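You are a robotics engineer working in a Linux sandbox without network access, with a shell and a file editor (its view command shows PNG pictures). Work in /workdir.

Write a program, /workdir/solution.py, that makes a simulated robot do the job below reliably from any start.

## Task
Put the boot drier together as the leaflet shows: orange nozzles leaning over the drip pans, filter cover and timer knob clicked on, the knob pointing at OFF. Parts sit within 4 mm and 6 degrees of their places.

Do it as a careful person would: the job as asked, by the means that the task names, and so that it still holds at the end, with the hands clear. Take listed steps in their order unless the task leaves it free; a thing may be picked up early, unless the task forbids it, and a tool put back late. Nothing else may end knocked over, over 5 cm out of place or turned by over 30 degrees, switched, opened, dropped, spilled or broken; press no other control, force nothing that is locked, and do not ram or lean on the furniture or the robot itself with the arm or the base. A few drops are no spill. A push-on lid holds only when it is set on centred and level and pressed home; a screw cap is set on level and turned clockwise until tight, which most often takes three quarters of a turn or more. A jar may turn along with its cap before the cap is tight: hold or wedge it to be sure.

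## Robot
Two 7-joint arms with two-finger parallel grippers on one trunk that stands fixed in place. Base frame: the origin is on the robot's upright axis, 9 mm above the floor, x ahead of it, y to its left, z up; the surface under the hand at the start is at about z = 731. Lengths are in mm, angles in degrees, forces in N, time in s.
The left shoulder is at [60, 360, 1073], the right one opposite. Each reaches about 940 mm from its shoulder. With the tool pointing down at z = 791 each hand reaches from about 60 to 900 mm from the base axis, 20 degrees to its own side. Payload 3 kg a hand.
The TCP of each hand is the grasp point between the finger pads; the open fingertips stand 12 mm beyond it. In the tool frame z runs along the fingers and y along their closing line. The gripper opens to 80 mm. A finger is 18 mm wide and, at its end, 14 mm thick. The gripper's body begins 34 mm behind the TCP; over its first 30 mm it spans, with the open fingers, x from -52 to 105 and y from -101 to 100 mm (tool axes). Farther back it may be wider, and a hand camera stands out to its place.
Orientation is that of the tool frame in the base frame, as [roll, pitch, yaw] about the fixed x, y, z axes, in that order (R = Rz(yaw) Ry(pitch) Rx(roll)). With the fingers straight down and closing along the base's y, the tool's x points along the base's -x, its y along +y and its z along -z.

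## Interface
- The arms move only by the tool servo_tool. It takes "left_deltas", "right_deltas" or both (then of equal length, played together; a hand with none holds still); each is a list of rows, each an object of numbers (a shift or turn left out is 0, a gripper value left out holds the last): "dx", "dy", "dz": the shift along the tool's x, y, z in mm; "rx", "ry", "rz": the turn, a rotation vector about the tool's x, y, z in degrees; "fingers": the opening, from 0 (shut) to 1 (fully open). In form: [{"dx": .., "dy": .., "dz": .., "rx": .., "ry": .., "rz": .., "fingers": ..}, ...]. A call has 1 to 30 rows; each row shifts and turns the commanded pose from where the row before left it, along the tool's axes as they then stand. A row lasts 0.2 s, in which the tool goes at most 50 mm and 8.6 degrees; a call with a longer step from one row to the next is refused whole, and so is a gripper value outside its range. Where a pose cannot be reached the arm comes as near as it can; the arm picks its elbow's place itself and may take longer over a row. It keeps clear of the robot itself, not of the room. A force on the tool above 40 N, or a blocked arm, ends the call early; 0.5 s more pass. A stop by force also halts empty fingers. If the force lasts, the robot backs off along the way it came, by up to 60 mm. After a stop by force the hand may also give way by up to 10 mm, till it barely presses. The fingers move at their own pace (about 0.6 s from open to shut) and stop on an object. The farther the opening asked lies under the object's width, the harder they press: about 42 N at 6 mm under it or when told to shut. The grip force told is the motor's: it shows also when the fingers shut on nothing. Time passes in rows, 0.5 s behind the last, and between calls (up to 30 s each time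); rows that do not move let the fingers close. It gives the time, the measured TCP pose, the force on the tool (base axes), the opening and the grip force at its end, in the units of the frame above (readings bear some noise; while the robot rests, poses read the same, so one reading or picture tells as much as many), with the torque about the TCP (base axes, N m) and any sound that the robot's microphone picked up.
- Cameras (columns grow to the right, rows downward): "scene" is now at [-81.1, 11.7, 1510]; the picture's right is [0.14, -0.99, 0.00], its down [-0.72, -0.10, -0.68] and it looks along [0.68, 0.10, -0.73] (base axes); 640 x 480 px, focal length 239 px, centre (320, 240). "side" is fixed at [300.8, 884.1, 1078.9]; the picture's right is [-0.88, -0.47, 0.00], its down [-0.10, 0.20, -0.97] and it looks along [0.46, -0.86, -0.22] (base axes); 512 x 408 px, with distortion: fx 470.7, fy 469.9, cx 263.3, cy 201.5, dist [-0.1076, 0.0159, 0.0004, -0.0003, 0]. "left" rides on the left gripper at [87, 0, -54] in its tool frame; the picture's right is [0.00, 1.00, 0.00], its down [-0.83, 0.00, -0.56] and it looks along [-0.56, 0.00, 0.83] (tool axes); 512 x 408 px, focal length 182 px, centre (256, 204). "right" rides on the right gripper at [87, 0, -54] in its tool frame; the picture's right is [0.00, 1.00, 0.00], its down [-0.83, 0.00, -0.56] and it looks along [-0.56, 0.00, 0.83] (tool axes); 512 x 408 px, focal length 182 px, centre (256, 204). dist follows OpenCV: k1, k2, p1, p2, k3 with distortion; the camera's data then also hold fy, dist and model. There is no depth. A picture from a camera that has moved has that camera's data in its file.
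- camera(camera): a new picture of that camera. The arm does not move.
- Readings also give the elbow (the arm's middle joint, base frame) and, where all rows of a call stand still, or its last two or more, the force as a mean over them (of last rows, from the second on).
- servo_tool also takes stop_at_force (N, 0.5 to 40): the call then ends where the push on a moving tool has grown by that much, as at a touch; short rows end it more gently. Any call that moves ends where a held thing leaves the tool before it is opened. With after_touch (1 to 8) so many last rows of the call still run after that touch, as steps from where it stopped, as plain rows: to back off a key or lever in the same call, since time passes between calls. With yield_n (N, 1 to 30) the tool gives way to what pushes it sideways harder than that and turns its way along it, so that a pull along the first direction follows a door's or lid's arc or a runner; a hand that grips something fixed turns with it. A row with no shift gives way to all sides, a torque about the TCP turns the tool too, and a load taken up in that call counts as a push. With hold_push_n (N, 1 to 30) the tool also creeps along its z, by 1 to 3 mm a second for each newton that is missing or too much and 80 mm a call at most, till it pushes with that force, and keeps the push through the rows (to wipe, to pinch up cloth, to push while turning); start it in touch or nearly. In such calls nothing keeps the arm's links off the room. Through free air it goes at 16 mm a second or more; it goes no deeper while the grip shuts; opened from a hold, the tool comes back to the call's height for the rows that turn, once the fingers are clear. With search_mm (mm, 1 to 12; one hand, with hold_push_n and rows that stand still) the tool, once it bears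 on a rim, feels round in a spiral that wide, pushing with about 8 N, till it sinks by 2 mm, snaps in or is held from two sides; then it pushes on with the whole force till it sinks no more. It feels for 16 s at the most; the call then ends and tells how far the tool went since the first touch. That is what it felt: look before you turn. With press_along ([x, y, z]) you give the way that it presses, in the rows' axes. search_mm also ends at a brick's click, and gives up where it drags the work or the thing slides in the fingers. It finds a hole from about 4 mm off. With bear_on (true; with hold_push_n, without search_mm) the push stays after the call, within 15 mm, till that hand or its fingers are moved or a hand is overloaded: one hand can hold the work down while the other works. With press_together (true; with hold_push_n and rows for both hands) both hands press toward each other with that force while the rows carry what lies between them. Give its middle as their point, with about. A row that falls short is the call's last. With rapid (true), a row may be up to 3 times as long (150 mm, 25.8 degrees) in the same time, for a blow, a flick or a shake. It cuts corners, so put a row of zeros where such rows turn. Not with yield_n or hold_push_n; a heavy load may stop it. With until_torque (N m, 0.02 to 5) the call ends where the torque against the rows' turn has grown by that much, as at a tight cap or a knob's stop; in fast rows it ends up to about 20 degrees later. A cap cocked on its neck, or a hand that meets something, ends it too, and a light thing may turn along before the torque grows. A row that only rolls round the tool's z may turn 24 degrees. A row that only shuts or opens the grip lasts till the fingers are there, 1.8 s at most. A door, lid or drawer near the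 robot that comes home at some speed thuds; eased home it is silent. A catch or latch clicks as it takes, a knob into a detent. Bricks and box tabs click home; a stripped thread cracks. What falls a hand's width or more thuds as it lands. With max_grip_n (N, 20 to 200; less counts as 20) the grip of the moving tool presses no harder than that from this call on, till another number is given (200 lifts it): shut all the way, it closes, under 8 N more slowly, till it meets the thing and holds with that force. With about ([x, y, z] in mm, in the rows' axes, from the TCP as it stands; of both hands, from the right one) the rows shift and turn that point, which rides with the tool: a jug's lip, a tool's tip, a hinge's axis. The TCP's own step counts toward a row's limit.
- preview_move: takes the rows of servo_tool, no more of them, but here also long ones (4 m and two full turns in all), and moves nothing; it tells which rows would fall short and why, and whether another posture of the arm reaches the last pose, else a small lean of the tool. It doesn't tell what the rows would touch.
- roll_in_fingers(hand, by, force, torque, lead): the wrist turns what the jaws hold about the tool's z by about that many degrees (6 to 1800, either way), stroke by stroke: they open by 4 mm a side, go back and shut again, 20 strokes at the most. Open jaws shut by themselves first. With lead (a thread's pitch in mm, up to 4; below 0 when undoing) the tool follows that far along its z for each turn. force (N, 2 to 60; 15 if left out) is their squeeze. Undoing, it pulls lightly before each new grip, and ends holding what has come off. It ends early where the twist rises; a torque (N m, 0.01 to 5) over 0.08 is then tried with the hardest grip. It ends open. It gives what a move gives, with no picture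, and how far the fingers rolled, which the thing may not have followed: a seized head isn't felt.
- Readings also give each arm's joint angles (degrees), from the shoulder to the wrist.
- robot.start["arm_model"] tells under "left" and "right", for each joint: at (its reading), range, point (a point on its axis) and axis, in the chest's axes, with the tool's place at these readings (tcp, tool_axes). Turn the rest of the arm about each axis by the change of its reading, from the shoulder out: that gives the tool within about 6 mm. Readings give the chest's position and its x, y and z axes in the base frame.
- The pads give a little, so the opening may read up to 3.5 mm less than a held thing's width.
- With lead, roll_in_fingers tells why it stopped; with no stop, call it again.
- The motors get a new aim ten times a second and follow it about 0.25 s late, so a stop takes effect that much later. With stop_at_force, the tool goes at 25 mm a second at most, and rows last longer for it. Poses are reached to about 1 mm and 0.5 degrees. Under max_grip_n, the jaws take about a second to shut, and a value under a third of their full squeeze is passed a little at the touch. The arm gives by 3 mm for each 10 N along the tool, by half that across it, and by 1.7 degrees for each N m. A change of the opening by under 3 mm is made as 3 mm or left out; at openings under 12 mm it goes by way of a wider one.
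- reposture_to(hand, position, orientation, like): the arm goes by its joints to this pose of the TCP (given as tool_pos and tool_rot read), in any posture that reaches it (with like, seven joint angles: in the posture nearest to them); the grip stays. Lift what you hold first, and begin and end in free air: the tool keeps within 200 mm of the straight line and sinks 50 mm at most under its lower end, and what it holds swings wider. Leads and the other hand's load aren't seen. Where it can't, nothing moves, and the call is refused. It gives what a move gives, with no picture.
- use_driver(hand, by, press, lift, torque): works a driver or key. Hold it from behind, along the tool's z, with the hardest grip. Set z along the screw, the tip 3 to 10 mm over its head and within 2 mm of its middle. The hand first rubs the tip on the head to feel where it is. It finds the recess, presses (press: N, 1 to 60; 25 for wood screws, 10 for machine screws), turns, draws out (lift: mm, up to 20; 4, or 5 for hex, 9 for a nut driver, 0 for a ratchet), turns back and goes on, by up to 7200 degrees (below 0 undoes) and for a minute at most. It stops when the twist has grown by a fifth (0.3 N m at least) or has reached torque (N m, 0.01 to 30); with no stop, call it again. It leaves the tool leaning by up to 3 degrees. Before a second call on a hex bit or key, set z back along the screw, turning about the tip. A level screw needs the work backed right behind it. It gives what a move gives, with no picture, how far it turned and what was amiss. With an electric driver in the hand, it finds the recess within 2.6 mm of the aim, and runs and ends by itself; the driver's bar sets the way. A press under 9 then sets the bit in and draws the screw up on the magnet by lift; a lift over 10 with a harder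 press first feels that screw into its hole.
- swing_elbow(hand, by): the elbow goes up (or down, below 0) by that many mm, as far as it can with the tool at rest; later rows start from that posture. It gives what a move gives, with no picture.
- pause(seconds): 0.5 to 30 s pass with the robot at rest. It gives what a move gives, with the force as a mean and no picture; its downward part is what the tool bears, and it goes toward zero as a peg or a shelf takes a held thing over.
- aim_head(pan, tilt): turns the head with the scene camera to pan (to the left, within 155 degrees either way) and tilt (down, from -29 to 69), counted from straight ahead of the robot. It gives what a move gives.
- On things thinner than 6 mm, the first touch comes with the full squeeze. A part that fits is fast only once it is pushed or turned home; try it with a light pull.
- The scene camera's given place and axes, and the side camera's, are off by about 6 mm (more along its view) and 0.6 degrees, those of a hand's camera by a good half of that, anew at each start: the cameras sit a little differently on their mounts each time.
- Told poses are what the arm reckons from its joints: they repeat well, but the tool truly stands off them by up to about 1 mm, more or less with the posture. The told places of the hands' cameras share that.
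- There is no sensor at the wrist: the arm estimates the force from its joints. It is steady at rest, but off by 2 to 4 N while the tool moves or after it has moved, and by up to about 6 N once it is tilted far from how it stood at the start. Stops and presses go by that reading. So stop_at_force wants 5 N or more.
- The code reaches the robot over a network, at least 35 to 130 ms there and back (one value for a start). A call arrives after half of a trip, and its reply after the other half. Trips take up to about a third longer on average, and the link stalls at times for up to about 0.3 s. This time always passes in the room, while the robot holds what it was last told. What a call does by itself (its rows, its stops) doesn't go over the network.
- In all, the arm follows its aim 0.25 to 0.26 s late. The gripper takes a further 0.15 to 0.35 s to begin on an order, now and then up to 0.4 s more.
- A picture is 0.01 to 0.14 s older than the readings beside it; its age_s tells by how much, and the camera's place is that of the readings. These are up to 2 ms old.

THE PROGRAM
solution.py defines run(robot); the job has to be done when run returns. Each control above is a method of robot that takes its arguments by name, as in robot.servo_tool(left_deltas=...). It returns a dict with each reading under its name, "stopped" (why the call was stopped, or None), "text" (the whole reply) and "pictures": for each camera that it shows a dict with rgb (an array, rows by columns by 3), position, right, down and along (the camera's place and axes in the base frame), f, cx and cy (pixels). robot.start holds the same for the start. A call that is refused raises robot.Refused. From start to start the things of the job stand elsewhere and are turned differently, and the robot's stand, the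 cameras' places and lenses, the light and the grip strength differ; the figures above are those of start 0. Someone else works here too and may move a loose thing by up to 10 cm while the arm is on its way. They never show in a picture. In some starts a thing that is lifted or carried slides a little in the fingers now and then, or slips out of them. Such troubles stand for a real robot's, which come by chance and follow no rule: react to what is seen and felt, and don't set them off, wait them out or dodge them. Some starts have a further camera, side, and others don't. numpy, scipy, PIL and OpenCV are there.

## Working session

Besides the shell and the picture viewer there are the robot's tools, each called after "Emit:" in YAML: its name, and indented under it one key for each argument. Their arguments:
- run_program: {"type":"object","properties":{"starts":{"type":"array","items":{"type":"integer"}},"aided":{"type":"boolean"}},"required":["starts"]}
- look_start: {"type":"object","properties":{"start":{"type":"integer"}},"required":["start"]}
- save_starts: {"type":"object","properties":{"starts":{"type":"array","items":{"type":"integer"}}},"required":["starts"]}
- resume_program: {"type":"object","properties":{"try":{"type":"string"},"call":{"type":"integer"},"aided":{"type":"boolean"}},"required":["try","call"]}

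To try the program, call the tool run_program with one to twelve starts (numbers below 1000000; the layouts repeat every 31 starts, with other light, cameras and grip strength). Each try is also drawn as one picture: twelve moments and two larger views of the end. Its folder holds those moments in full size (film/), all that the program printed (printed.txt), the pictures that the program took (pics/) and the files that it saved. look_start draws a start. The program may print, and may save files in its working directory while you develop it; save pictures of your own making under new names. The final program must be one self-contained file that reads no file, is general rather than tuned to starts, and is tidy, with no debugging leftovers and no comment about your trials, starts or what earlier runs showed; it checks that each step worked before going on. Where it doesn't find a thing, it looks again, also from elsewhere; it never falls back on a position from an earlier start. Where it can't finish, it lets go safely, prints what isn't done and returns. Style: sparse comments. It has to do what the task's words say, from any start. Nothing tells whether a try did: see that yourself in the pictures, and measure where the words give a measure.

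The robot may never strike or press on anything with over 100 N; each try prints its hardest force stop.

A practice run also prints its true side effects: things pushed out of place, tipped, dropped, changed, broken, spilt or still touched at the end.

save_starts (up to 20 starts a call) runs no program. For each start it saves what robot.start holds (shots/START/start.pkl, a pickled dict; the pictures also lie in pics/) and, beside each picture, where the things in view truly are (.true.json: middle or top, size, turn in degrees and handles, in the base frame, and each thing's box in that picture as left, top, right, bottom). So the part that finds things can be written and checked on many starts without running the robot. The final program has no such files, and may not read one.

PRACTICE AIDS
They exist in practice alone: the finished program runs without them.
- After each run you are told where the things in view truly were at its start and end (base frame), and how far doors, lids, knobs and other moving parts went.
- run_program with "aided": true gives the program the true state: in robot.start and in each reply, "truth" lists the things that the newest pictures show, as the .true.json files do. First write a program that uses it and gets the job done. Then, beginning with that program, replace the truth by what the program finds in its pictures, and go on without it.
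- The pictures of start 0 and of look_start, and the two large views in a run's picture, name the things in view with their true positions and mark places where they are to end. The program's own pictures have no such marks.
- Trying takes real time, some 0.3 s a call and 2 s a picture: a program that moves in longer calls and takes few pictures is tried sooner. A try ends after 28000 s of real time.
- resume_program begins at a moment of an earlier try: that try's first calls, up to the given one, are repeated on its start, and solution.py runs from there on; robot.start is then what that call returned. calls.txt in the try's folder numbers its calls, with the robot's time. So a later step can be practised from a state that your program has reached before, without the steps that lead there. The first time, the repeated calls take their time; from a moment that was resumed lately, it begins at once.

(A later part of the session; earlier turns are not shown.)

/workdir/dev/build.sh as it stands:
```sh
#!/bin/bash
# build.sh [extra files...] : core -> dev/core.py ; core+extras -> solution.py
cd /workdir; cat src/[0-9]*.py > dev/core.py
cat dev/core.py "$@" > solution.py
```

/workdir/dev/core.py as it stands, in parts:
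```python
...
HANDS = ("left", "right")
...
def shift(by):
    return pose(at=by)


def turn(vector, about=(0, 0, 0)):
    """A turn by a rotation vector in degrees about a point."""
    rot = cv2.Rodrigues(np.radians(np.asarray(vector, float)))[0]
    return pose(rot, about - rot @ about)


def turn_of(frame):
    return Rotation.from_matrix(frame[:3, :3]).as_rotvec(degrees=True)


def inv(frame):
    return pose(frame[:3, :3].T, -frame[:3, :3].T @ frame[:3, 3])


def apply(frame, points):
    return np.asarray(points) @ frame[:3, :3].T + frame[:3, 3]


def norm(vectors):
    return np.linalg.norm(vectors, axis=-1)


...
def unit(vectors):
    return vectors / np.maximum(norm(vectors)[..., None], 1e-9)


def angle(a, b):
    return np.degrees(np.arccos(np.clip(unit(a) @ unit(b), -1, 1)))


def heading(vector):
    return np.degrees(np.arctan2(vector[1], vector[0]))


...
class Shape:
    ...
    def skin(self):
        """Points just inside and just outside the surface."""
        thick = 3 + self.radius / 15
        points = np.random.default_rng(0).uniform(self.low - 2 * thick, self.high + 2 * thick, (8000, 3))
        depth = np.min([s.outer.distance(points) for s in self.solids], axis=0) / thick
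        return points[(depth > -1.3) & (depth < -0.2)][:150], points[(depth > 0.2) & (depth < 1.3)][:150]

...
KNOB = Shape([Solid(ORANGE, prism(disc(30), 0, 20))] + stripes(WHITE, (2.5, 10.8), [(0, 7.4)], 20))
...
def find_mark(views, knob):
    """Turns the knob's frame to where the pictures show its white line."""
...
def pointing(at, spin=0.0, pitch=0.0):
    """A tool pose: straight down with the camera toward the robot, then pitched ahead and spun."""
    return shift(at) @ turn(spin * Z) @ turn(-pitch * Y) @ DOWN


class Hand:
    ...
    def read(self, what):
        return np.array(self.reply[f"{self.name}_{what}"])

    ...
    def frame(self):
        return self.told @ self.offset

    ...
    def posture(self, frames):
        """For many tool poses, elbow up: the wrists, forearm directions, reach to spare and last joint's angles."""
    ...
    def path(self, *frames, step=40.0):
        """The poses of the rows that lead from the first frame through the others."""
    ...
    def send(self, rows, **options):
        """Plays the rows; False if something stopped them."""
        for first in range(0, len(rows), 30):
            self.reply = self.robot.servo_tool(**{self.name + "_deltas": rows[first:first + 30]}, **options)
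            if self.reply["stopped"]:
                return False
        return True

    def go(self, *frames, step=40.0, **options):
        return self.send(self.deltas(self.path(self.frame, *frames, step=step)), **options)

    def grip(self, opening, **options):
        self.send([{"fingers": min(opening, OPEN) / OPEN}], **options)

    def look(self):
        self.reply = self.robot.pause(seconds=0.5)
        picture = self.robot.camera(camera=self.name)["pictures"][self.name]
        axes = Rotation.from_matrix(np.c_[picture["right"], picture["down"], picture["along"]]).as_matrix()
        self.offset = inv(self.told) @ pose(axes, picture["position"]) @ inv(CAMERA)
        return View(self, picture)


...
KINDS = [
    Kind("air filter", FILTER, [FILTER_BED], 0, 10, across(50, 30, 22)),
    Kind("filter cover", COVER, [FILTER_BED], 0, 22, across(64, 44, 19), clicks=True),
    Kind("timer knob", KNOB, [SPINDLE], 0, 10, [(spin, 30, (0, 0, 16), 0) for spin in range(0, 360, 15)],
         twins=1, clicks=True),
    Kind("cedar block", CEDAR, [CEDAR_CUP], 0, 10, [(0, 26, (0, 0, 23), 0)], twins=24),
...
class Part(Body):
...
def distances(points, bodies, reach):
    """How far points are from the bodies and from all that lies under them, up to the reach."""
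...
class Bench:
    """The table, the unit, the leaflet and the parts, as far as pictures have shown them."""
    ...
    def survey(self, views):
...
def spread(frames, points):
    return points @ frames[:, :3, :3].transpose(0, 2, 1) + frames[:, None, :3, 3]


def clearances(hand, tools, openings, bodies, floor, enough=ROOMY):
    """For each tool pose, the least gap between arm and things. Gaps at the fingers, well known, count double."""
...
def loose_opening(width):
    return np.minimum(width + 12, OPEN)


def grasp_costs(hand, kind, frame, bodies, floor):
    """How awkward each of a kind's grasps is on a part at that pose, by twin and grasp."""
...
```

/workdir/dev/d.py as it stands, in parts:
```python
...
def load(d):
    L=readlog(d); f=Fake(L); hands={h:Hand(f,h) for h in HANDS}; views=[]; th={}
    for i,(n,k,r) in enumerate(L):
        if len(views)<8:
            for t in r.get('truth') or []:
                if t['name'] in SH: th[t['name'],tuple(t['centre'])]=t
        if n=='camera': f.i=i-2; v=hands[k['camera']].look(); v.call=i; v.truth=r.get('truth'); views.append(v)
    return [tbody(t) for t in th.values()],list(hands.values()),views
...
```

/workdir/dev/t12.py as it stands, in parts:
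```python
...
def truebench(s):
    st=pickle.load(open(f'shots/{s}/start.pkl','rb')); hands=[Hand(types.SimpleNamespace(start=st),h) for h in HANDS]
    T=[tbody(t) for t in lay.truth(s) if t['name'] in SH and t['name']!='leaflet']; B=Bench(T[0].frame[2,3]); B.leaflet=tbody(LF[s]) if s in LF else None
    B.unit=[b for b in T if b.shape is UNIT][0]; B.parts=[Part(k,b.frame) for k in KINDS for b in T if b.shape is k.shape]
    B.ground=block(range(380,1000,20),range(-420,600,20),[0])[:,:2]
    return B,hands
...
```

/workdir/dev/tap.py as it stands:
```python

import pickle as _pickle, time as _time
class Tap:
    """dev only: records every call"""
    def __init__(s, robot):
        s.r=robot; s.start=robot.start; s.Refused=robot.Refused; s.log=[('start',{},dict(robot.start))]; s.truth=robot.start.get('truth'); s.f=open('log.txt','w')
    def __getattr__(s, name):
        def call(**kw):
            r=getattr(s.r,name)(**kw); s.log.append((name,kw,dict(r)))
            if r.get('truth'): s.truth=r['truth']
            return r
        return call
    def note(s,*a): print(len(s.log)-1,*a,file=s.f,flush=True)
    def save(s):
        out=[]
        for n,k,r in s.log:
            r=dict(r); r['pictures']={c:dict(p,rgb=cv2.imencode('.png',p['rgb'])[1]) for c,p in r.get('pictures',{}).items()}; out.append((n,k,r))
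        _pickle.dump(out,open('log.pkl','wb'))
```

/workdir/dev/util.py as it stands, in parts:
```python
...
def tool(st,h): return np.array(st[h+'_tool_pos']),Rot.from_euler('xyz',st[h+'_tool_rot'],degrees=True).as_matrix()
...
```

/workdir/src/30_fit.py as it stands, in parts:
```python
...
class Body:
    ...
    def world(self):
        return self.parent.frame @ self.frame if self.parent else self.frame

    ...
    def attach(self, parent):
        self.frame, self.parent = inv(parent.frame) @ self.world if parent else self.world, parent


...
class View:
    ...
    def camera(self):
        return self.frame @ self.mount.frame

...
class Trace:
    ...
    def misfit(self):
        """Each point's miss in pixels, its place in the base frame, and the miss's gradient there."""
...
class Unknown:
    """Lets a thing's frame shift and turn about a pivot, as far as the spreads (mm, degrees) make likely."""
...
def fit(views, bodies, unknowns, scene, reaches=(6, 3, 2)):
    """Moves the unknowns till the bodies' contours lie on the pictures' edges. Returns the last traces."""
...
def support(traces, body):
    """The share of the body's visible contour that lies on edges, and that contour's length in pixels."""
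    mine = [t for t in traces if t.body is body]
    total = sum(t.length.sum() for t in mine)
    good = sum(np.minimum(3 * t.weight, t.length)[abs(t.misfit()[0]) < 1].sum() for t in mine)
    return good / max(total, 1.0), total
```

```bash
cd /workdir && export OMP_NUM_THREADS=1 && cat > dev/t13.py <<'E'
from t12 import *
for s in range(31):
    B,hands=truebench(s); done=[]
    for k in KINDS:
        for p in [p for p in B.parts if p.kind is k]:
            fixed=[b for b in(B.unit,B.leaflet) if b]
            def best(bodies,ds=(0,)):
                o=[]
                for d in ds:
                    f=turn(d*Z,apply(p.frame,k.grasps[30,:3,3]))@p.frame
                    for h in hands:
                        c=grasp_costs(h,k,f,bodies,B.height); t,g=np.unravel_index(c.argmin(),c.shape); tool=f@k.twins[t]@k.grasps[g]
                        o.append((c.min(),'%.0f(sp%d l%d)'%(c.min(),h.posture(tool[None])[2][0],angle(-Z,tool[:3,2])+.1) if c.min()<1e3 else '-'))
                return min(o)[1]
            if best(fixed+done)=='-':
                print(s,k.name,p.frame[:2,3].round(),round(heading(p.frame[:3,0])),'early',best(fixed),'| tw15',best(fixed+done,(15,-15)),best(fixed,(15,-15)),'| tw30',best(fixed+done,(30,-30)),best(fixed,(30,-30)),'| any',best(fixed,range(0,180,15)),'| bare',best([],range(0,180,15)))
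        done+=[Part(k,x,B.unit) for x in k.seats]
E
python3 dev/t13.py
```

```text
0 boot nozzle [976. 305.] -45 early - | tw15 - - | tw30 - - | any 19(sp6 l45) | bare 18(sp6 l45)
3 glove duct [876.  21.] 93 early 18(sp9 l45) | tw15 16(sp5 l30) 16(sp5 l30) | tw30 17(sp5 l30) 17(sp5 l30) | any 16(sp5 l30) | bare 15(sp5 l30)
6 glove paddle [881. -76.] -71 early 8(sp22 l30) | tw15 - 8(sp17 l30) | tw30 10(sp20 l45) 10(sp20 l45) | any 6(sp22 l30) | bare 5(sp21 l30)
7 boot duct [903.  26.] 165 early 18(sp9 l45) | tw15 - - | tw30 - - | any 18(sp9 l45) | bare 16(sp7 l45)
8 boot nozzle [907. 248.] 126 early 15(sp10 l45) | tw15 - 11(sp16 l45) | tw30 16(sp22 l30) 8(sp16 l30) | any 8(sp20 l30) | bare 8(sp20 l30)
9 boot nozzle [885. 260.] -9 early - | tw15 - - | tw30 10(sp11 l30) 10(sp11 l30) | any 4(sp51 l30) | bare 4(sp51 l30)
15 boot nozzle [ 825. -110.] -172 early - | tw15 - 22(sp10 l60) | tw30 12(sp10 l15) 10(sp16 l30) | any 3(sp39 l15) | bare 3(sp39 l15)
16 boot nozzle [916. 205.] -128 early 6(sp25 l30) | tw15 - 5(sp34 l30) | tw30 15(sp4 l15) 5(sp37 l30) | any 5(sp37 l30) | bare 5(sp37 l30)
19 glove duct [873.  72.] 52 early - | tw15 11(sp24 l30) 11(sp24 l30) | tw30 10(sp22 l30) 10(sp22 l30) | any 10(sp22 l30) | bare 5(sp20 l30)
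28 cedar block [862.  16.] 102 early - | tw15 - - | tw30 - - | any - | bare 13(sp8 l30)
```

```bash
cd /workdir && export OMP_NUM_THREADS=1 && python3 - <<'E'
p='/workdir/src/30_fit.py'; s=open(p).read()
s=s.replace("good = sum(np.minimum(3 * t.weight, t.length)[abs(t.misfit()[0]) < 1].sum() for t in mine)","good = sum(np.minimum(3 * t.weight, t.length) @ np.exp(-(t.misfit()[0] / 1.1) ** 2) for t in mine)")
open(p,'w').write(s)
E
cat > dev/x_seat.py <<'E'
def observe(R,B,hand,loose=False):
    view=hand.look()
    near=[p for p in B.parts if norm(p.centre-view.camera[:3,3])<350]
    U=[Unknown(view,(1.5,1.5,2,.2,.2,.2)),Unknown(B.unit,(1,1,.01,.01,.01,.5))]
    for p in near:
        U.append(Unknown(p,(1.5,1.5,.1,.1,.1,3)) if p.parent is None else Unknown(p,(.5,.5,.2,.2,.2,1)) if p.parent is B.unit else Unknown(p,(1,1,.7,.7,1,1.5),(0,0,0)))
    tr=fit([view],[B.unit]+near,U,B.bodies,(5,3,2,1.5))
    hand.offset=inv(hand.told)@view.frame
    R.note('  see',U[0].change.round(2),'unit %.2f %d'%support(tr,B.unit),U[1].change[[0,1,5]].round(2),*[('held',u.change.round(2),'%.2f %d'%support(tr,u.thing)) for u in U[2:] if u.thing.parent is hand],[(p.kind.name,'%.2f %d'%support(tr,p)) for p in near if support(tr,p)[0]<.55 and support(tr,p)[1]>25])
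    return view
def travel(B,hand,goal,load=None):
    start=hand.frame; others=[b for b in B.bodies if b is not load]
    for z in np.r_[np.arange(max(start[2,3],goal[2,3]),B.height+380,20),B.height+380]:
        way=[shift((z-f[2,3])*Z)@f for f in(start,goal)]; P=np.array(hand.path(*way,step=20))
        c=clearances(hand,P,hand.opening,others,B.height,30.).min()
        if load: c=min(c,distances(spread(P,apply(load.frame,load.shape.skin[1])).reshape(-1,3),others,30).min()+10)
        if c>=25: break
    hand.go(*way,goal,step=30)
def run(robot):
  R=robot=Tap(robot); np.set_printoptions(suppress=True,linewidth=200)
  try:
    hands=[Hand(robot,h) for h in HANDS]; views=[]
    for h in hands: h.go(h.rest)
    for h in hands:
        for x,y,spin,pitch in [(580,400,-20,-20),(600,110,0,-20),(840,190,-165,-20),(800,400,-90,-10)]:
            h.go(pointing((x,y*h.side,h.shoulder[2]-20),spin*h.side,pitch)); views.append(h.look())
        h.go(h.rest)
    B=Bench(740); B.survey(views); last=None
    for k in KINDS:
        seats=list(k.seats)
        while seats:
            c=[]
            for h in hands:
                cs=[grasp_costs(h,k,B.unit.frame@x,B.bodies,B.height) for x in seats]
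                for p in [p for p in B.parts if p.kind is k and p.seat is None]:
                    cp=grasp_costs(h,k,p.frame,[b for b in B.bodies if b is not p],B.height)
                    for i,x in enumerate(cs):
                        t=cp.min(0)+x.min(0); g=t.argmin(); c.append((t[g],h,p,i,g,cp[:,g].argmin(),x[:,g].argmin()))
            q,h,p,i,g,tp,ts=min(c,key=first); seat=seats.pop(i)
            if q==np.inf: R.note('no plan',k.name); continue
            if last and last is not h: travel(B,last,last.rest)
            last=h; G=k.twins[tp]@k.grasps[g]; w=k.widths[g]
            R.note(k.name,h.name,'cost %.1f'%q,'w',w,'pitch',round(np.degrees(np.arcsin(-G[2,0]))),G[:3,3].round(1))
            travel(B,h,shift(50*Z)@p.frame@G); h.grip(80); v=observe(R,B,h)
            if k.shape is KNOB: f=p.frame; find_mark([v],p); R.note('  mark',turn_of(inv(f)@p.frame))
            h.grip(loose_opening(w)); ok=h.go(shift(35*Z)@p.frame@G,p.frame@G,step=10,stop_at_force=8); h.grip(0)
            R.note('  grip',ok,h.opening,h.read('grasp_force'),h.read('ft_force'))
            p.attach(h); p.frame=p.frame@k.twins[tp]@inv(k.twins[ts])
            h.go(shift(25*Z)@h.frame,step=10); observe(R,B,h)
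            def goal(up):
                f=B.unit.frame@seat
                if k.base:
                    b=min([x for x in B.parts if x.shape is k.base and x.seat is not None],key=lambda x:norm(x.seat[:2,3]-seat[:2,3])); f=b.world@inv(b.seat)@seat
                return shift(up*Z)@f@inv(p.frame)
            def state(): d=p.world@inv(goal(0)@p.frame); return (p.world-goal(0)@p.frame)[:3,3].round(1),h.read('ft_force'),h.reply['stopped'],[l for l in h.reply['text'].split('\n') if 'sound' in l or 'click' in l or 'search' in l or 'touch' in l]
            travel(B,h,goal(k.depth+45),p); observe(R,B,h)
            h.go(goal(k.depth+8),step=10); observe(R,B,h)
            h.go(goal(k.depth+3),goal(-3),step=3,stop_at_force=7); R.note('  down',*state())
            down=(h.frame[:3,:3].T@-Z).tolist()
            if state()[0][2]>k.depth*.6:
                h.send([{}]*3,hold_push_n=8,search_mm=3,press_along=down); R.note('  SEARCH',*state())
                h.go(shift(-(state()[0][2]+3)*Z)@h.frame,step=3,stop_at_force=7); R.note('  down',*state())
            if k.clicks:
                for f in(15,28): h.send([{}]*8,hold_push_n=f,press_along=down); R.note('  press',*state())
            h.grip(loose_opening(w)); p.parent=B.unit; p.frame=p.seat=seat
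            h.go(shift(50*Z)@h.frame,step=10); observe(R,B,h); R.note('  seated',(p.frame-seat)[:3,3].round(1),turn_of(p.frame).round(1))
    travel(B,last,last.rest)
  finally: robot.save()
E
dev/build.sh dev/tap.py dev/x_seat.py
```

```text
(no output)
```

Emit:
run_program:
  starts: [11]
  aided: true

```text
start 11: the program ran to its end; ended at 580 s after 347 calls; force stops 0; side effects: none; picture: runs/010_start11/film.png
truly, at the start (base frame, mm): drier unit middle [680.0, 80.0, 782.0], turned -108.0 degrees; boot duct middle [862.0, 341.0, 794.0], turned -18.0 degrees; boot nozzle middle [758.0, 306.0, 791.0], turned -176.0 degrees; glove duct middle [619.0, 366.0, 774.0], turned -58.0 degrees; glove paddle middle [689.0, 411.0, 792.0], turned -141.0 degrees; drip pan middle [324.0, 188.0, 755.0], turned -120.0 degrees; boot duct middle [699.0, -144.0, 794.0], turned 132.0 degrees; boot nozzle middle [603.0, -299.0, 791.0], turned -72.0 degrees; glove duct middle [561.0, -226.0, 774.0], turned -61.0 degrees; glove paddle middle [780.0, -163.0, 792.0], turned -175.0 degrees; drip pan middle [514.0, -136.0, 755.0], turned 157.0 degrees; air filter middle [485.0, 148.0, 757.0], turned 35.0 degrees; cedar block middle [414.0, -135.0, 759.0], turned 71.0 degrees; filter cover middle [449.0, 58.0, 760.0], turned -3.0 degrees; timer knob middle [460.0, -212.0, 756.0], turned -129.0 degrees; leaflet middle [952.0, -268.0, 879.0], turned -92.0 degrees
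truly, at the end (base frame, mm): drier unit middle [680.0, 80.0, 782.0], turned -108.0 degrees; boot duct middle [759.0, 170.0, 847.0], turned -108.0 degrees; boot nozzle middle [746.0, 175.0, 921.0], turned -107.0 degrees; glove duct middle [743.0, 100.0, 827.0], turned -107.0 degrees; glove paddle middle [619.0, 418.0, 758.0], turned -133.0 degrees; drip pan middle [676.0, 192.0, 808.0], turned -108.0 degrees; boot duct middle [621.0, -99.0, 763.0], turned 128.0 degrees; boot nozzle middle [837.0, -147.0, 763.0], turned 131.0 degrees; glove duct middle [719.0, 28.0, 827.0], turned 73.0 degrees; glove paddle middle [720.0, 28.0, 884.0], turned -107.0 degrees; drip pan middle [611.0, -8.0, 808.0], turned 72.0 degrees; air filter middle [649.0, 122.0, 810.0], turned 72.0 degrees; cedar block middle [687.0, 78.0, 812.0], turned 90.0 degrees; filter cover middle [447.0, 54.0, 760.0], turned 1.0 degrees; timer knob middle [624.0, 56.0, 809.0], turned -113.0 degrees; splash guard middle [546.0, -881.0, 757.0], turned -92.0 degrees
```

```bash
cd /workdir; cat runs/010_start11/log.txt | cut -c1-260
```

```text
28 air filter left cost 3.8 w 30 pitch 0 [-0.  0. 28.]
32   see [-0.31  1.38 -0.65  0.01  0.3   0.28] unit 0.53 151 [ 1.25 -2.21 -0.29] []
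35   grip True 28.9 30.1 [ 0.9 -0.5  0.6]
38   see [-0.03  0.53 -0.22 -0.01  0.07  0.06] unit 0.49 64 [-0.41 -0.01 -0.19] ('held', array([-0.83,  0.11,  1.55, -0.03,  2.25, -0.05]), '0.87 192') []
41   see [ 0.62 -0.94 -0.05  0.24  0.14 -0.13] unit 0.93 1555 [-0.32  1.02  0.23] ('held', array([-0.05,  0.  , -0.02,  0.02, -0.01, -0.11]), '1.00 10') []
44   see [ 0.37 -0.37  0.01  0.15  0.14 -0.03] unit 0.92 990 [-0.09  0.24  0.1 ] ('held', array([ 0.03, -0.19, -0.15, -0.03,  0.11,  0.06]), '0.98 24') []
45   down [-0.2 -0.1  1.3] [ 1.1 -1.1  1.3] stopped in row 8 (left hand): the force on the tool changed by as much as was asked; the commanded pose now lies on the row's line, as far along as the tool got []
49   see [ 0.13 -0.29 -0.23  0.14  0.07 -0.  ] unit 0.94 1325 [-0.18  0.09  0.02] []
49   seated [-0.1 -0.1  0.1] [0. 0. 0.]
49 filter cover left cost 2.7 w 44 pitch 0 [ 0.  0. 19.]
53   see [ 0.49 -0.46  0.07  0.01  0.09  0.03] unit 0.00 3 [0. 0. 0.] []
56   grip True 43.8 29.9 [0.3 1.1 0. ]
59   see [ 0.23 -0.47 -0.1   0.    0.    0.03] unit 0.00 0 [0. 0. 0.] ('held', array([-0.18,  0.15, -0.02, -0.02, -0.25, -0.17]), '0.86 1375') []
62   see [ 0.15 -0.02 -0.08  0.06 -0.03  0.04] unit 0.88 68 [-0.4  -0.11 -0.12] ('held', array([ 0.53, -0.02,  0.34,  0.49,  0.25, -1.41]), '0.20 1055') [('filter cover', '0.20 1055')]
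65   see [-0.17 -0.33 -0.05  0.09  0.12 -0.03] unit 0.95 1109 [0.07 0.15 0.13] ('held', array([ 0.54, -0.18, -0.15,  0.18,  0.1 , -0.48]), '0.21 1072') [('filter cover', '0.21 1072')]
66   down [ 0.3 -0.2 16. ] [ 1.   1.2 -0.1] stopped in row 9 (left hand): the force on the tool changed by as much as was asked; the commanded pose now lies on the row's line, as far along as the tool got []
67   SEARCH [-2.8  4.  15.7] [-3.1  0.4  8.6] None ['the left tool went since the first touch: [-3.1, 4.3, -0.1]']
68   down [-3.1  3.8 15.8] [-0.4 -0.1  1.6] stopped in row 3 (left hand): the force on the tool changed by as much as was asked; the commanded pose now lies on the row's line, as far along as the tool got []
69   press [-3.   3.8 15.6] [-8.5  2.6 15.5] None []
70   press [-2.9  3.8 15.5] [-13.7   4.8  27.4] None []
74   see [-0.06 -0.17  0.26  0.17  0.19 -0.  ] unit 0.94 1153 [0.03 0.07 0.01] [('filter cover', '0.37 1133')]
74   seated [-0.1  0.4 -0.2] [-0.1  0.   1.6]
75 timer knob right cost 3.2 w 30 pitch 0 [ 0. -0. 19.]
79   see [-0.68  0.04 -1.01  0.09 -0.1   0.12] unit 0.11 146 [ 1.48 -0.45  0.48] []
79   mark [0. 0. 0.]
82   grip True 28.9 30.4 [-0.3  0.6 -0.9]
85   see [-0.52  0.25 -0.81 -0.03 -0.01 -0.  ] unit 0.00 57 [0. 0. 0.] ('held', array([ 0.83, -0.49, -0.1 , -0.08,  0.51,  0.1 ]), '0.88 80') []
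88   see [-0.05 -1.23 -0.42  0.1   0.24  0.02] unit 0.93 1074 [-0.08 -0.06 -0.37] ('held', array([-0.12, -0.09, -0.06, -0.22,  0.21,  0.3 ]), '0.84 80') [('filter cover', '0.26 26')]
91   see [ 0.   -0.82  0.08  0.23  0.38 -0.02] unit 0.94 860 [-0.    0.37  0.02] ('held', array([ 0.13,  0.05, -0.08, -0.12,  0.28,  0.21]), '0.89 72') []
92   down [ 0.7  0.4 14.4] [1.  0.7 0.2] stopped in row 4 (right hand): the force on the tool changed by as much as was asked; the commanded pose now lies on the row's line, as far along as the tool got []
93   SEARCH [-0.4 -2.2  3.7] [0.7 0.8 1.7] stopped in row 3 (right hand): it sank and bears again, or is held from two sides; the commanded pose is now the measured one ['the right tool went since the first touch: [-1.5, -2.9, -10.8]']
94   down [-0.3 -2.   3.8] [ 0.   1.  -0.2] stopped in row 3 (right hand): the force on the tool changed by as much as was asked; the commanded pose now lies on the row's line, as far along as the tool got []
95   press [-0.4 -1.7  3.4] [-5.9 -3.7 14.8] None []
96   press [-0.7 -2.   2.3] [-12.8  -9.6  28.8] None []
100   see [-0.12 -0.54 -0.44  0.11  0.21 -0.01] unit 0.93 1073 [-0.03  0.13 -0.1 ] [('filter cover', '0.50 378')]
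100   seated [ 0.4  0.1 -0. ] [ 0.  -0.   0.4]
100 cedar block right cost 4.2 w 26 pitch 0 [ 0. -0. 29.]
104   see [-0.13 -0.5  -2.07 -0.13  0.24 -0.12] unit 0.04 137 [0.07 0.71 0.26] []
107   grip True 25.0 30.0 [ 2.   1.4 -0.1]
110   see [-0.75 -0.09 -1.7  -0.08  0.24  0.07] unit 0.29 138 [ 0.56 -0.17  0.19] ('held', array([ 0.15, -0.27,  0.2 ,  0.01,  0.11, -0.01]), '0.98 78') []
113   see [-0.08 -0.63 -0.88  0.02  0.02  0.12] unit 0.89 1124 [-0.6  -0.05 -0.3 ] ('held', array([-0.16,  0.2 ,  0.01, -0.08,  0.02, -0.08]), '0.69 67') [('filter cover', '0.43 189')]
116   see [-0.   -0.27 -0.5   0.01  0.02  0.03] unit 0.88 923 [-0.06  0.24 -0.07] ('held', array([-0.36, -0.23,  0.16, -0.  , -0.18, -0.05]), '0.73 78') [('filter cover', '0.26 415')]
117   down [ 0.6 -0.3  2. ] [1.8 0.6 0.9] stopped in row 8 (right hand): the force on the tool changed by as much as was asked; the commanded pose now lies on the row's line, as far along as the tool got []
121   see [-0.28 -0.51 -0.62  0.01 -0.05  0.01] unit 0.88 963 [-0.03 -0.11 -0.03] [('filter cover', '0.31 664')]
121   seated [-0.2 -0.2  0. ] [ 0. -0.  0.]
123 drip pan left cost 3.6 w 64 pitch 0 [-0.  0. 23.]
127   see [-0.42  0.19 -0.43 -0.1   0.09  0.  ] unit 0.00 0 [0. 0. 0.] []
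130   grip True 63.2 30.5 [ 1.4 -0.7 -0.7]
133   see [0. 0. 0. 0. 0. 0.] unit 0.00 0 [0. 0. 0.] ('held', array([-0.47,  0.45, -0.32,  0.06,  1.03, -0.05]), '0.98 281') []
136   see [ 0.46  0.54 -0.18  0.14 -0.21  0.04] unit 0.82 655 [-0.17  0.03 -0.04] ('held', array([ 0.12, -0.05,  2.68, -0.36,  0.08, -0.08]), '0.94 217') [('filter cover', '0.21 105')]
139   see [ 1.01  0.78 -0.04  0.08 -0.01  0.  ] unit 0.68 818 [-0.11 -0.11 -0.04] ('held', array([-0.61, -0.05,  0.35,  0.06,  0.03, -0.1 ]), '0.96 192') [('filter cover', '0.34 203')]
140   down [0.6 0.1 1.3] [-0.1 -0.5  0.3] stopped in row 6 (left hand): the force on the tool changed by as much as was asked; the commanded pose now lies on the row's line, as far along as the tool got []
144   see [ 0.73  0.41 -0.12  0.16 -0.04  0.02] unit 0.83 849 [-0.24 -0.11  0.01] [('filter cover', '0.47 388')]
144   seated [0.2 0.2 0.1] [ 0.  -0.  -0.3]
145 drip pan right cost 3.7 w 64 pitch 0 [-0.  0. 23.]
149   see [-1.03 -1.11 -0.36 -0.11  0.06 -0.12] unit 0.19 192 [-0.82 -0.22 -0.27] []
152   grip True 63.2 30.5 [ 2.   0.1 -0.6]
155   see [-1.01 -1.14 -0.71  0.05 -0.03 -0.04] unit 0.38 145 [-0.01  0.06 -0.02] ('held', array([ 0.2 , -0.37, -0.2 , -0.08, -0.17,  0.04]), '0.97 165') []
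158   see [-0.74 -0.24 -0.7   0.03  0.07 -0.04] unit 0.66 679 [0.59 0.36 0.38] ('held', array([ 0.12, -0.14, -0.09, -0.03,  0.13,  0.44]), '0.94 121') [('filter cover', '0.45 74')]
161   see [ 0.27 -0.59 -0.68  0.14  0.16  0.06] unit 0.60 832 [0.48 0.04 0.06] ('held', array([-0.02,  0.14,  0.25,  0.47, -0.16, -0.3 ]), '0.94 136') [('filter cover', '0.54 116')]
162   down [0.7 0.3 0.3] [ 0.3 -1.4  0.3] stopped in row 6 (right hand): the force on the tool changed by as much as was asked; the commanded pose now lies on the row's line, as far along as the tool got []
166   see [-0.36 -0.29 -0.41  0.08  0.15 -0.05] unit 0.71 866 [-0.22  0.17 -0.1 ] [('filter cover', '0.47 159')]
166   seated [-0.6 -1.   0.2] [ 0.   0.  -0.1]
167 glove duct left cost 1.7 w 30 pitch 15 [ 0.  0. 42.]
171   see [ 0.14 -0.94 -1.08  0.04 -0.22 -0.11] unit 0.34 144 [0.13 0.1  0.37] []
174   grip True 30.0 29.9 [ 0.   0.5 -0.3]
177   see [-0.68 -0.62  0.05 -0.1  -0.05 -0.06] unit 0.28 38 [-0.01 -0.03 -0.01] ('held', array([-0.3 ,  0.62,  0.51,  0.15, -0.05, -0.15]), '0.99 148') []
180   see [-0.53 -0.16 -0.71  0.11 -0.09 -0.04] unit 0.93 778 [-0.62  0.53 -0.47] ('held', array([-0.13, -0.  ,  0.14, -0.06,  0.02, -0.02]), '0.98 143') [('filter cover', '0.39 900')]
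183   see [ 0.08 -0.37 -0.89  0.21  0.31 -0.04] unit 0.88 900 [ 0.31 -0.08 -0.  ] ('held', array([-0.04, -0.03,  0.02,  0.01,  0.04,  0.07]), '0.99 107') [('filter cover', '0.33 1388')]
184   down [ 0.3 -0.1  0.3] [-0.9  0.   4.4] None []
188   see [-0.34 -0.17 -1.05  0.15  0.1  -0.01] unit 0.89 825 [-0.1   0.06  0.03] [('filter cover', '0.39 1096')]
188   seated [ 0.  -0.2  0.1] [-0.  -0.1  0.2]
189 glove duct right cost 2.9 w 26 pitch 0 [ 0.  0. 42.]
193   see [ 1.45  0.12 -1.35 -0.01 -0.23  0.05] unit 0.00 0 [0. 0. 0.] []
196   grip True 26.0 30.4 [ 1.2  1.2 -1.4]
199   see [ 0.49  0.24 -0.55 -0.01 -0.05 -0.  ] unit 0.00 0 [0. 0. 0.] ('held', array([-0.03, -0.21,  0.43, -0.16,  0.18,  0.22]), '0.99 120') []
202   see [-0.76  0.68 -0.33  0.11 -0.08 -0.01] unit 0.90 904 [ 0.34 -0.3   0.1 ] ('held', array([ 0.05, -0.04,  0.07, -0.02, -0.05, -0.1 ]), '0.99 115') [('filter cover', '0.36 570')]
205   see [-0.33  0.48 -0.48  0.06 -0.04 -0.  ] unit 0.88 975 [ 0.15 -0.21  0.02] ('held', array([ 0.02,  0.02, -0.06,  0.08, -0.02,  0.  ]), '0.99 92') [('filter cover', '0.35 545'), ('cedar block', '0.49 32')]
206   down [ 0.2 -0.7 15.9] [ 0.5 -1.5 -0.4] stopped in row 6 (right hand): the force on the tool changed by as much as was asked; the commanded pose now lies on the row's line, as far along as the tool got []
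207   SEARCH [-0.2 -0.3  1. ] [ 1.3 -0.2 -0.9] stopped in row 3 (right hand): it sank and bears again, or is held from two sides; the commanded pose is now the measured one ['the right tool went since the first touch: [-0.7, -0.3, -15.0]']
208   down [-0.2 -0.3  1. ] [ 1.2  0.4 -1. ] stopped in row 2 (right hand): the force on the tool changed by as much as was asked; the commanded pose now lies on the row's line, as far along as the tool got []
212   see [-0.27  0.3  -0.75  0.05 -0.    0.01] unit 0.87 857 [ 0.12 -0.13 -0.04] [('filter cover', '0.40 462')]
212   seated [ 0.2 -0.1  0. ] [ 0.   0.  -0.1]
214 glove paddle left cost 0.6 w 16.6 pitch 0 [ 0.  0. 74.]
218   see [ 0.47  0.07 -0.38 -0.03 -0.    0.04] unit 0.72 336 [-0.46  0.07  0.07] []
221   grip True 16.0 30.3 [ 2.6 -1.2 -0.1]
224   see [0.43 0.17 0.13 0.04 0.19 0.04] unit 0.64 296 [-0.16  0.01 -0.03] ('held', array([ 0.24,  0.23, -0.45, -0.13, -0.15,  0.16]), '0.94 213') []
227   see [ 0.18  0.35 -1.25 -0.11 -0.15  0.05] unit 0.76 341 [-0.06  0.09 -0.  ] ('held', array([-0.4 ,  0.63, -0.07,  0.05, -0.41,  0.55]), '0.13 204') [('filter cover', '0.40 126'), ('glove paddle', '0.13 204')]
230   see [ 0.21  0.2  -0.12  0.07 -0.14  0.02] unit 0.91 650 [-0.09 -0.09 -0.17] ('held', array([ 0.1 ,  0.92,  0.12, -0.82,  0.  , -1.02]), '0.27 212') [('filter cover', '0.35 763'), ('glove paddle', '0.27 212')]
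231   down [-0.4 -0.  -2.1] [ 2.7  1.5 -0.9] None []
235   see [ 0.06 -0.11 -0.05  0.13 -0.11  0.  ] unit 0.91 674 [-0.03  0.05  0.  ] [('filter cover', '0.29 724'), ('glove paddle', '0.37 214')]
235   seated [0.1 0.2 0. ] [-0.1  0.   0.5]
236 glove paddle right cost 0.9 w 16.6 pitch 0 [ 0.  0. 74.]
240   see [ 0.23  1.53 -1.06 -0.09  0.01 -0.02] unit 0.26 128 [ 0.04 -0.27  0.01] []
243   grip True 16.0 30.5 [ 1.3  0.9 -0.4]
246   see [-0.02 -0.2  -0.   -0.03  0.01  0.01] unit 0.00 57 [0. 0. 0.] ('held', array([ 0.12, -0.03, -0.33,  0.1 , -0.35,  0.04]), '0.90 196') [('boot duct', '0.53 103')]
249   see [-0.6   0.23 -0.15  0.03 -0.01  0.01] unit 0.90 564 [ 0.47 -0.41  0.11] ('held', array([ 0.59, -0.04, -0.28, -0.03,  0.67,  0.09]), '0.87 197') [('filter cover', '0.49 283')]
252   see [-0.34 -0.5  -0.69  0.19  0.08  0.01] unit 0.89 700 [ 0.15  0.22 -0.02] ('held', array([ 0.  ,  0.11,  0.17, -0.01, -1.25, -0.22]), '0.85 167') [('filter cover', '0.50 383'), ('glove paddle', '0.00 27')]
253   down [ 1.4 -0.2  1.6] [1.8 0.1 5.6] None []
257   see [-0.04 -0.55 -0.77  0.27  0.02  0.03] unit 0.87 676 [0.32 0.13 0.11] [('filter cover', '0.53 276'), ('glove paddle', '0.20 95')]
257   seated [-0.6  0.2  0.1] [-0.1 -0.  -0.1]
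258 boot duct left cost 1.7 w 44 pitch 15 [ 0.  0. 81.]
262   see [ 0.16 -0.63 -0.31  0.19  0.02 -0.02] unit 0.38 220 [0.25 0.1  0.  ] []
265   grip True 43.9 30.4 [ 0.  -0.9 -0.2]
268   see [ 0.05 -0.75 -0.77 -0.28 -0.1   0.01] unit 0.41 142 [0.17 0.46 0.12] ('held', array([-0.33, -0.29, -0.16, -0.08, -0.02, -0.28]), '0.98 232') []
271   see [ 0.89  0.6   0.    0.23 -0.18  0.08] unit 0.80 417 [-0.84 -1.07 -0.3 ] ('held', array([-0.36, -0.04, -0.  , -0.08,  0.3 ,  0.14]), '0.98 120') [('filter cover', '0.44 191')]
274   see [ 0.12  0.79  0.87  0.37 -0.28  0.05] unit 0.74 380 [-0.52 -0.39 -0.02] ('held', array([ 0.07, -0.01, -0.09,  0.02, -0.09,  0.07]), '0.97 118') [('filter cover', '0.32 203')]
275   down [ 0.5 -0.4 20. ] [0.9 0.9 0.6] stopped in row 5 (left hand): the force on the tool changed by as much as was asked; the commanded pose now lies on the row's line, as far along as the tool got []
276   SEARCH [0.3 1.3 1.8] [ 1.3 -0.2 -1. ] stopped in row 3 (left hand): it sank and bears again, or is held from two sides; the commanded pose is now the measured one ['the left tool went since the first touch: [0.2, 1.4, -18.0]']
277   down [0.3 1.3 1.8] [ 1.1 -0.6 -0.7] stopped in row 2 (left hand): the force on the tool changed by as much as was asked; the commanded pose now lies on the row's line, as far along as the tool got []
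281   see [ 0.55  0.23 -1.12  0.11  0.03  0.02] unit 0.87 353 [-0.21 -0.1  -0.06] [('filter cover', '0.49 186'), ('glove paddle', '0.35 125')]
281   seated [-1.1  0.   0.2] [-0.1  0.1  0.5]
282 boot duct right cost 1.8 w 44 pitch 15 [ 0.  0. 81.]
286   see [-0.21  0.59 -1.46 -0.02 -0.07 -0.13] unit 0.89 136 [-0.78  0.78  0.16] []
289   grip True 43.9 30.4 [ 1.7  0.8 -1.1]
292   see [-0.2   0.32 -1.3   0.03 -0.05 -0.02] unit 0.69 64 [-0.02 -0.08 -0.02] ('held', array([-0.21,  0.47,  0.34,  0.19,  0.11, -0.22]), '0.98 270') []
295   see [ 0.11  0.76 -1.97 -0.05  0.03 -0.05] unit 0.88 386 [-0.1  -0.31  0.11] ('held', array([ 1.35, -0.66,  0.06, -0.54,  0.57,  0.65]), '0.19 325') [('boot duct', '0.19 325')]
298   see [-1.96 -0.33 -0.55  0.29 -0.13  0.1 ] unit 0.51 390 [ 0.87  0.15 -0.18] ('held', array([-0.56, -0.52, -0.04, -0.06, -0.46, -0.09]), '0.33 25') [('boot duct', '0.33 25')]
299   down [-0.2 -1.3 -3.3] [1.5 1.7 0.9] None []
303   see [-1.   -1.66 -0.28  0.29 -0.09 -0.01] unit 0.55 361 [0.45 0.74 0.31] [('filter cover', '0.52 369'), ('glove paddle', '0.25 53'), ('boot duct', '0.42 219')]
303   seated [-1.5 -0.8  0.1] [ 0.1 -0.1 -0. ]
303 boot nozzle right cost 4.1 w 31 pitch 0 [  0. -22.  69.]
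307   see [ 0.02  1.25 -1.62  0.12  0.02 -0.03] unit 0.32 221 [-0.16 -0.49  0.12] [('boot duct', '0.47 49')]
310   grip True 30.7 30.1 [ 2.  -0.8 -1.1]
313   see [-0.09  0.1  -0.7   0.05  0.03 -0.02] unit 0.31 263 [ 0.04 -0.05  0.22] ('held', array([-0.14,  0.2 ,  0.37,  0.09,  0.07,  0.12]), '0.84 404') []
316   see [ 0.24 -0.49 -0.46  0.22  0.04  0.06] unit 0.93 489 [-0.11  0.22 -0.45] ('held', array([ 0.05,  0.03,  0.32, -0.03,  0.81, -0.07]), '0.87 407') [('filter cover', '0.47 761'), ('glove paddle', '0.05 192'), ('boot duct', '0.30 131')]
319   see [ 0.4   0.06 -0.62  0.23  0.19 -0.  ] unit 0.91 602 [-0.18 -0.03 -0.08] ('held', array([-0.08,  0.03,  0.05,  0.02,  0.1 ,  0.  ]), '0.87 395') [('filter cover', '0.50 920'), ('glove paddle', '0.06 255'), ('boot duct', '0.45 134')]
320   down [-0.1  0.  -3. ] [ 0.9 -0.6 -1.5] None []
324   see [ 0.41  0.42 -0.28  0.02  0.22 -0.01] unit 0.96 563 [-0.18 -0.18 -0.  ] [('filter cover', '0.47 829'), ('glove paddle', '0.08 215'), ('boot nozzle', '0.20 335')]
324   seated [-0.  -0.4 -0. ] [ 0.   0.  -0.5]
325 boot nozzle left cost 4.1 w 31 pitch 0 [  0. -22.  69.]
329   see [-0.5  -0.01 -0.44 -0.06  0.03  0.04] unit 0.49 265 [ 0.2   0.66 -0.22] [('filter cover', '0.52 275')]
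332   grip True 30.7 29.9 [0.6 0.4 1.2]
335   see [-0.34 -0.   -0.71  0.    0.   -0.03] unit 0.62 164 [0.15 0.   0.03] ('held', array([-0.02, -0.12, -0.23,  0.14,  0.03, -0.57]), '0.84 400') []
338   see [-0.11 -0.03 -0.52 -0.04  0.02 -0.  ] unit 0.96 484 [0.05 0.01 0.01] ('held', array([ 0.27, -0.03, -0.26, -0.03, -0.18,  0.37]), '0.80 402') [('filter cover', '0.43 774'), ('cedar block', '0.39 41'), ('glove paddle', '0.04 174'), ('boot duct', '0.46 
341   see [-0.13 -0.34 -0.26  0.15  0.01  0.  ] unit 0.95 608 [ 0.06  0.15 -0.  ] ('held', array([ 0.  , -0.03, -0.05, -0.02, -0.06,  0.12]), '0.80 388') [('filter cover', '0.35 899'), ('cedar block', '0.54 51'), ('glove paddle', '0.08 200'), ('boot duct', '0.
342   down [0.5 0.2 1.6] [0.7 0.2 1. ] stopped in row 10 (left hand): the force on the tool changed by as much as was asked; the commanded pose now lies on the row's line, as far along as the tool got []
346   see [-0.09 -0.3  -0.89  0.06 -0.03  0.01] unit 0.96 523 [ 0.04  0.13 -0.04] [('filter cover', '0.41 815'), ('glove paddle', '0.08 184'), ('boot duct', '0.40 102'), ('boot nozzle', '0.01 177')]
346   seated [-0.1 -0.   0.1] [-0.2 -0.1  0.2]
```

```bash
cd /workdir && ls && ls src dev runs && wc -l src/*
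```

```text
dev
old
pics
runs
shots
solution.py
src
start0
dev:
adj.pkl
base0.py
build.sh
calib.py
cols.npy
core.py
d.py
fingers.pkl
iso.py
lay.py
mont.py
par.json
shapefit.py
show1.py
t1.py
t10.py
t11.py
t12.py
t13.py
t2.py
t3.py
t4.py
t5.py
t6.py
t7.py
t8.py
t9.py
tab.py
tap.py
util.py
x_seat.py
x_survey.py

runs:
002_start1
004_start1
006_start10
006_start12
006_start14
006_start16
007_start28
008_start0
009_start0
009_start12
009_start17
009_start18
009_start21
009_start24
009_start26
009_start28
009_start29
009_start3
009_start7
009_start8
010_start11

src:
10_geometry.py
20_shapes.py
30_fit.py
35_seek.py
40_arm.py
45_kinds.py
50_bench.py
60_plan.py
  184 src/10_geometry.py
   62 src/20_shapes.py
  248 src/30_fit.py
   97 src/35_seek.py
   92 src/40_arm.py
   40 src/45_kinds.py
   88 src/50_bench.py
   76 src/60_plan.py
  887 total
```

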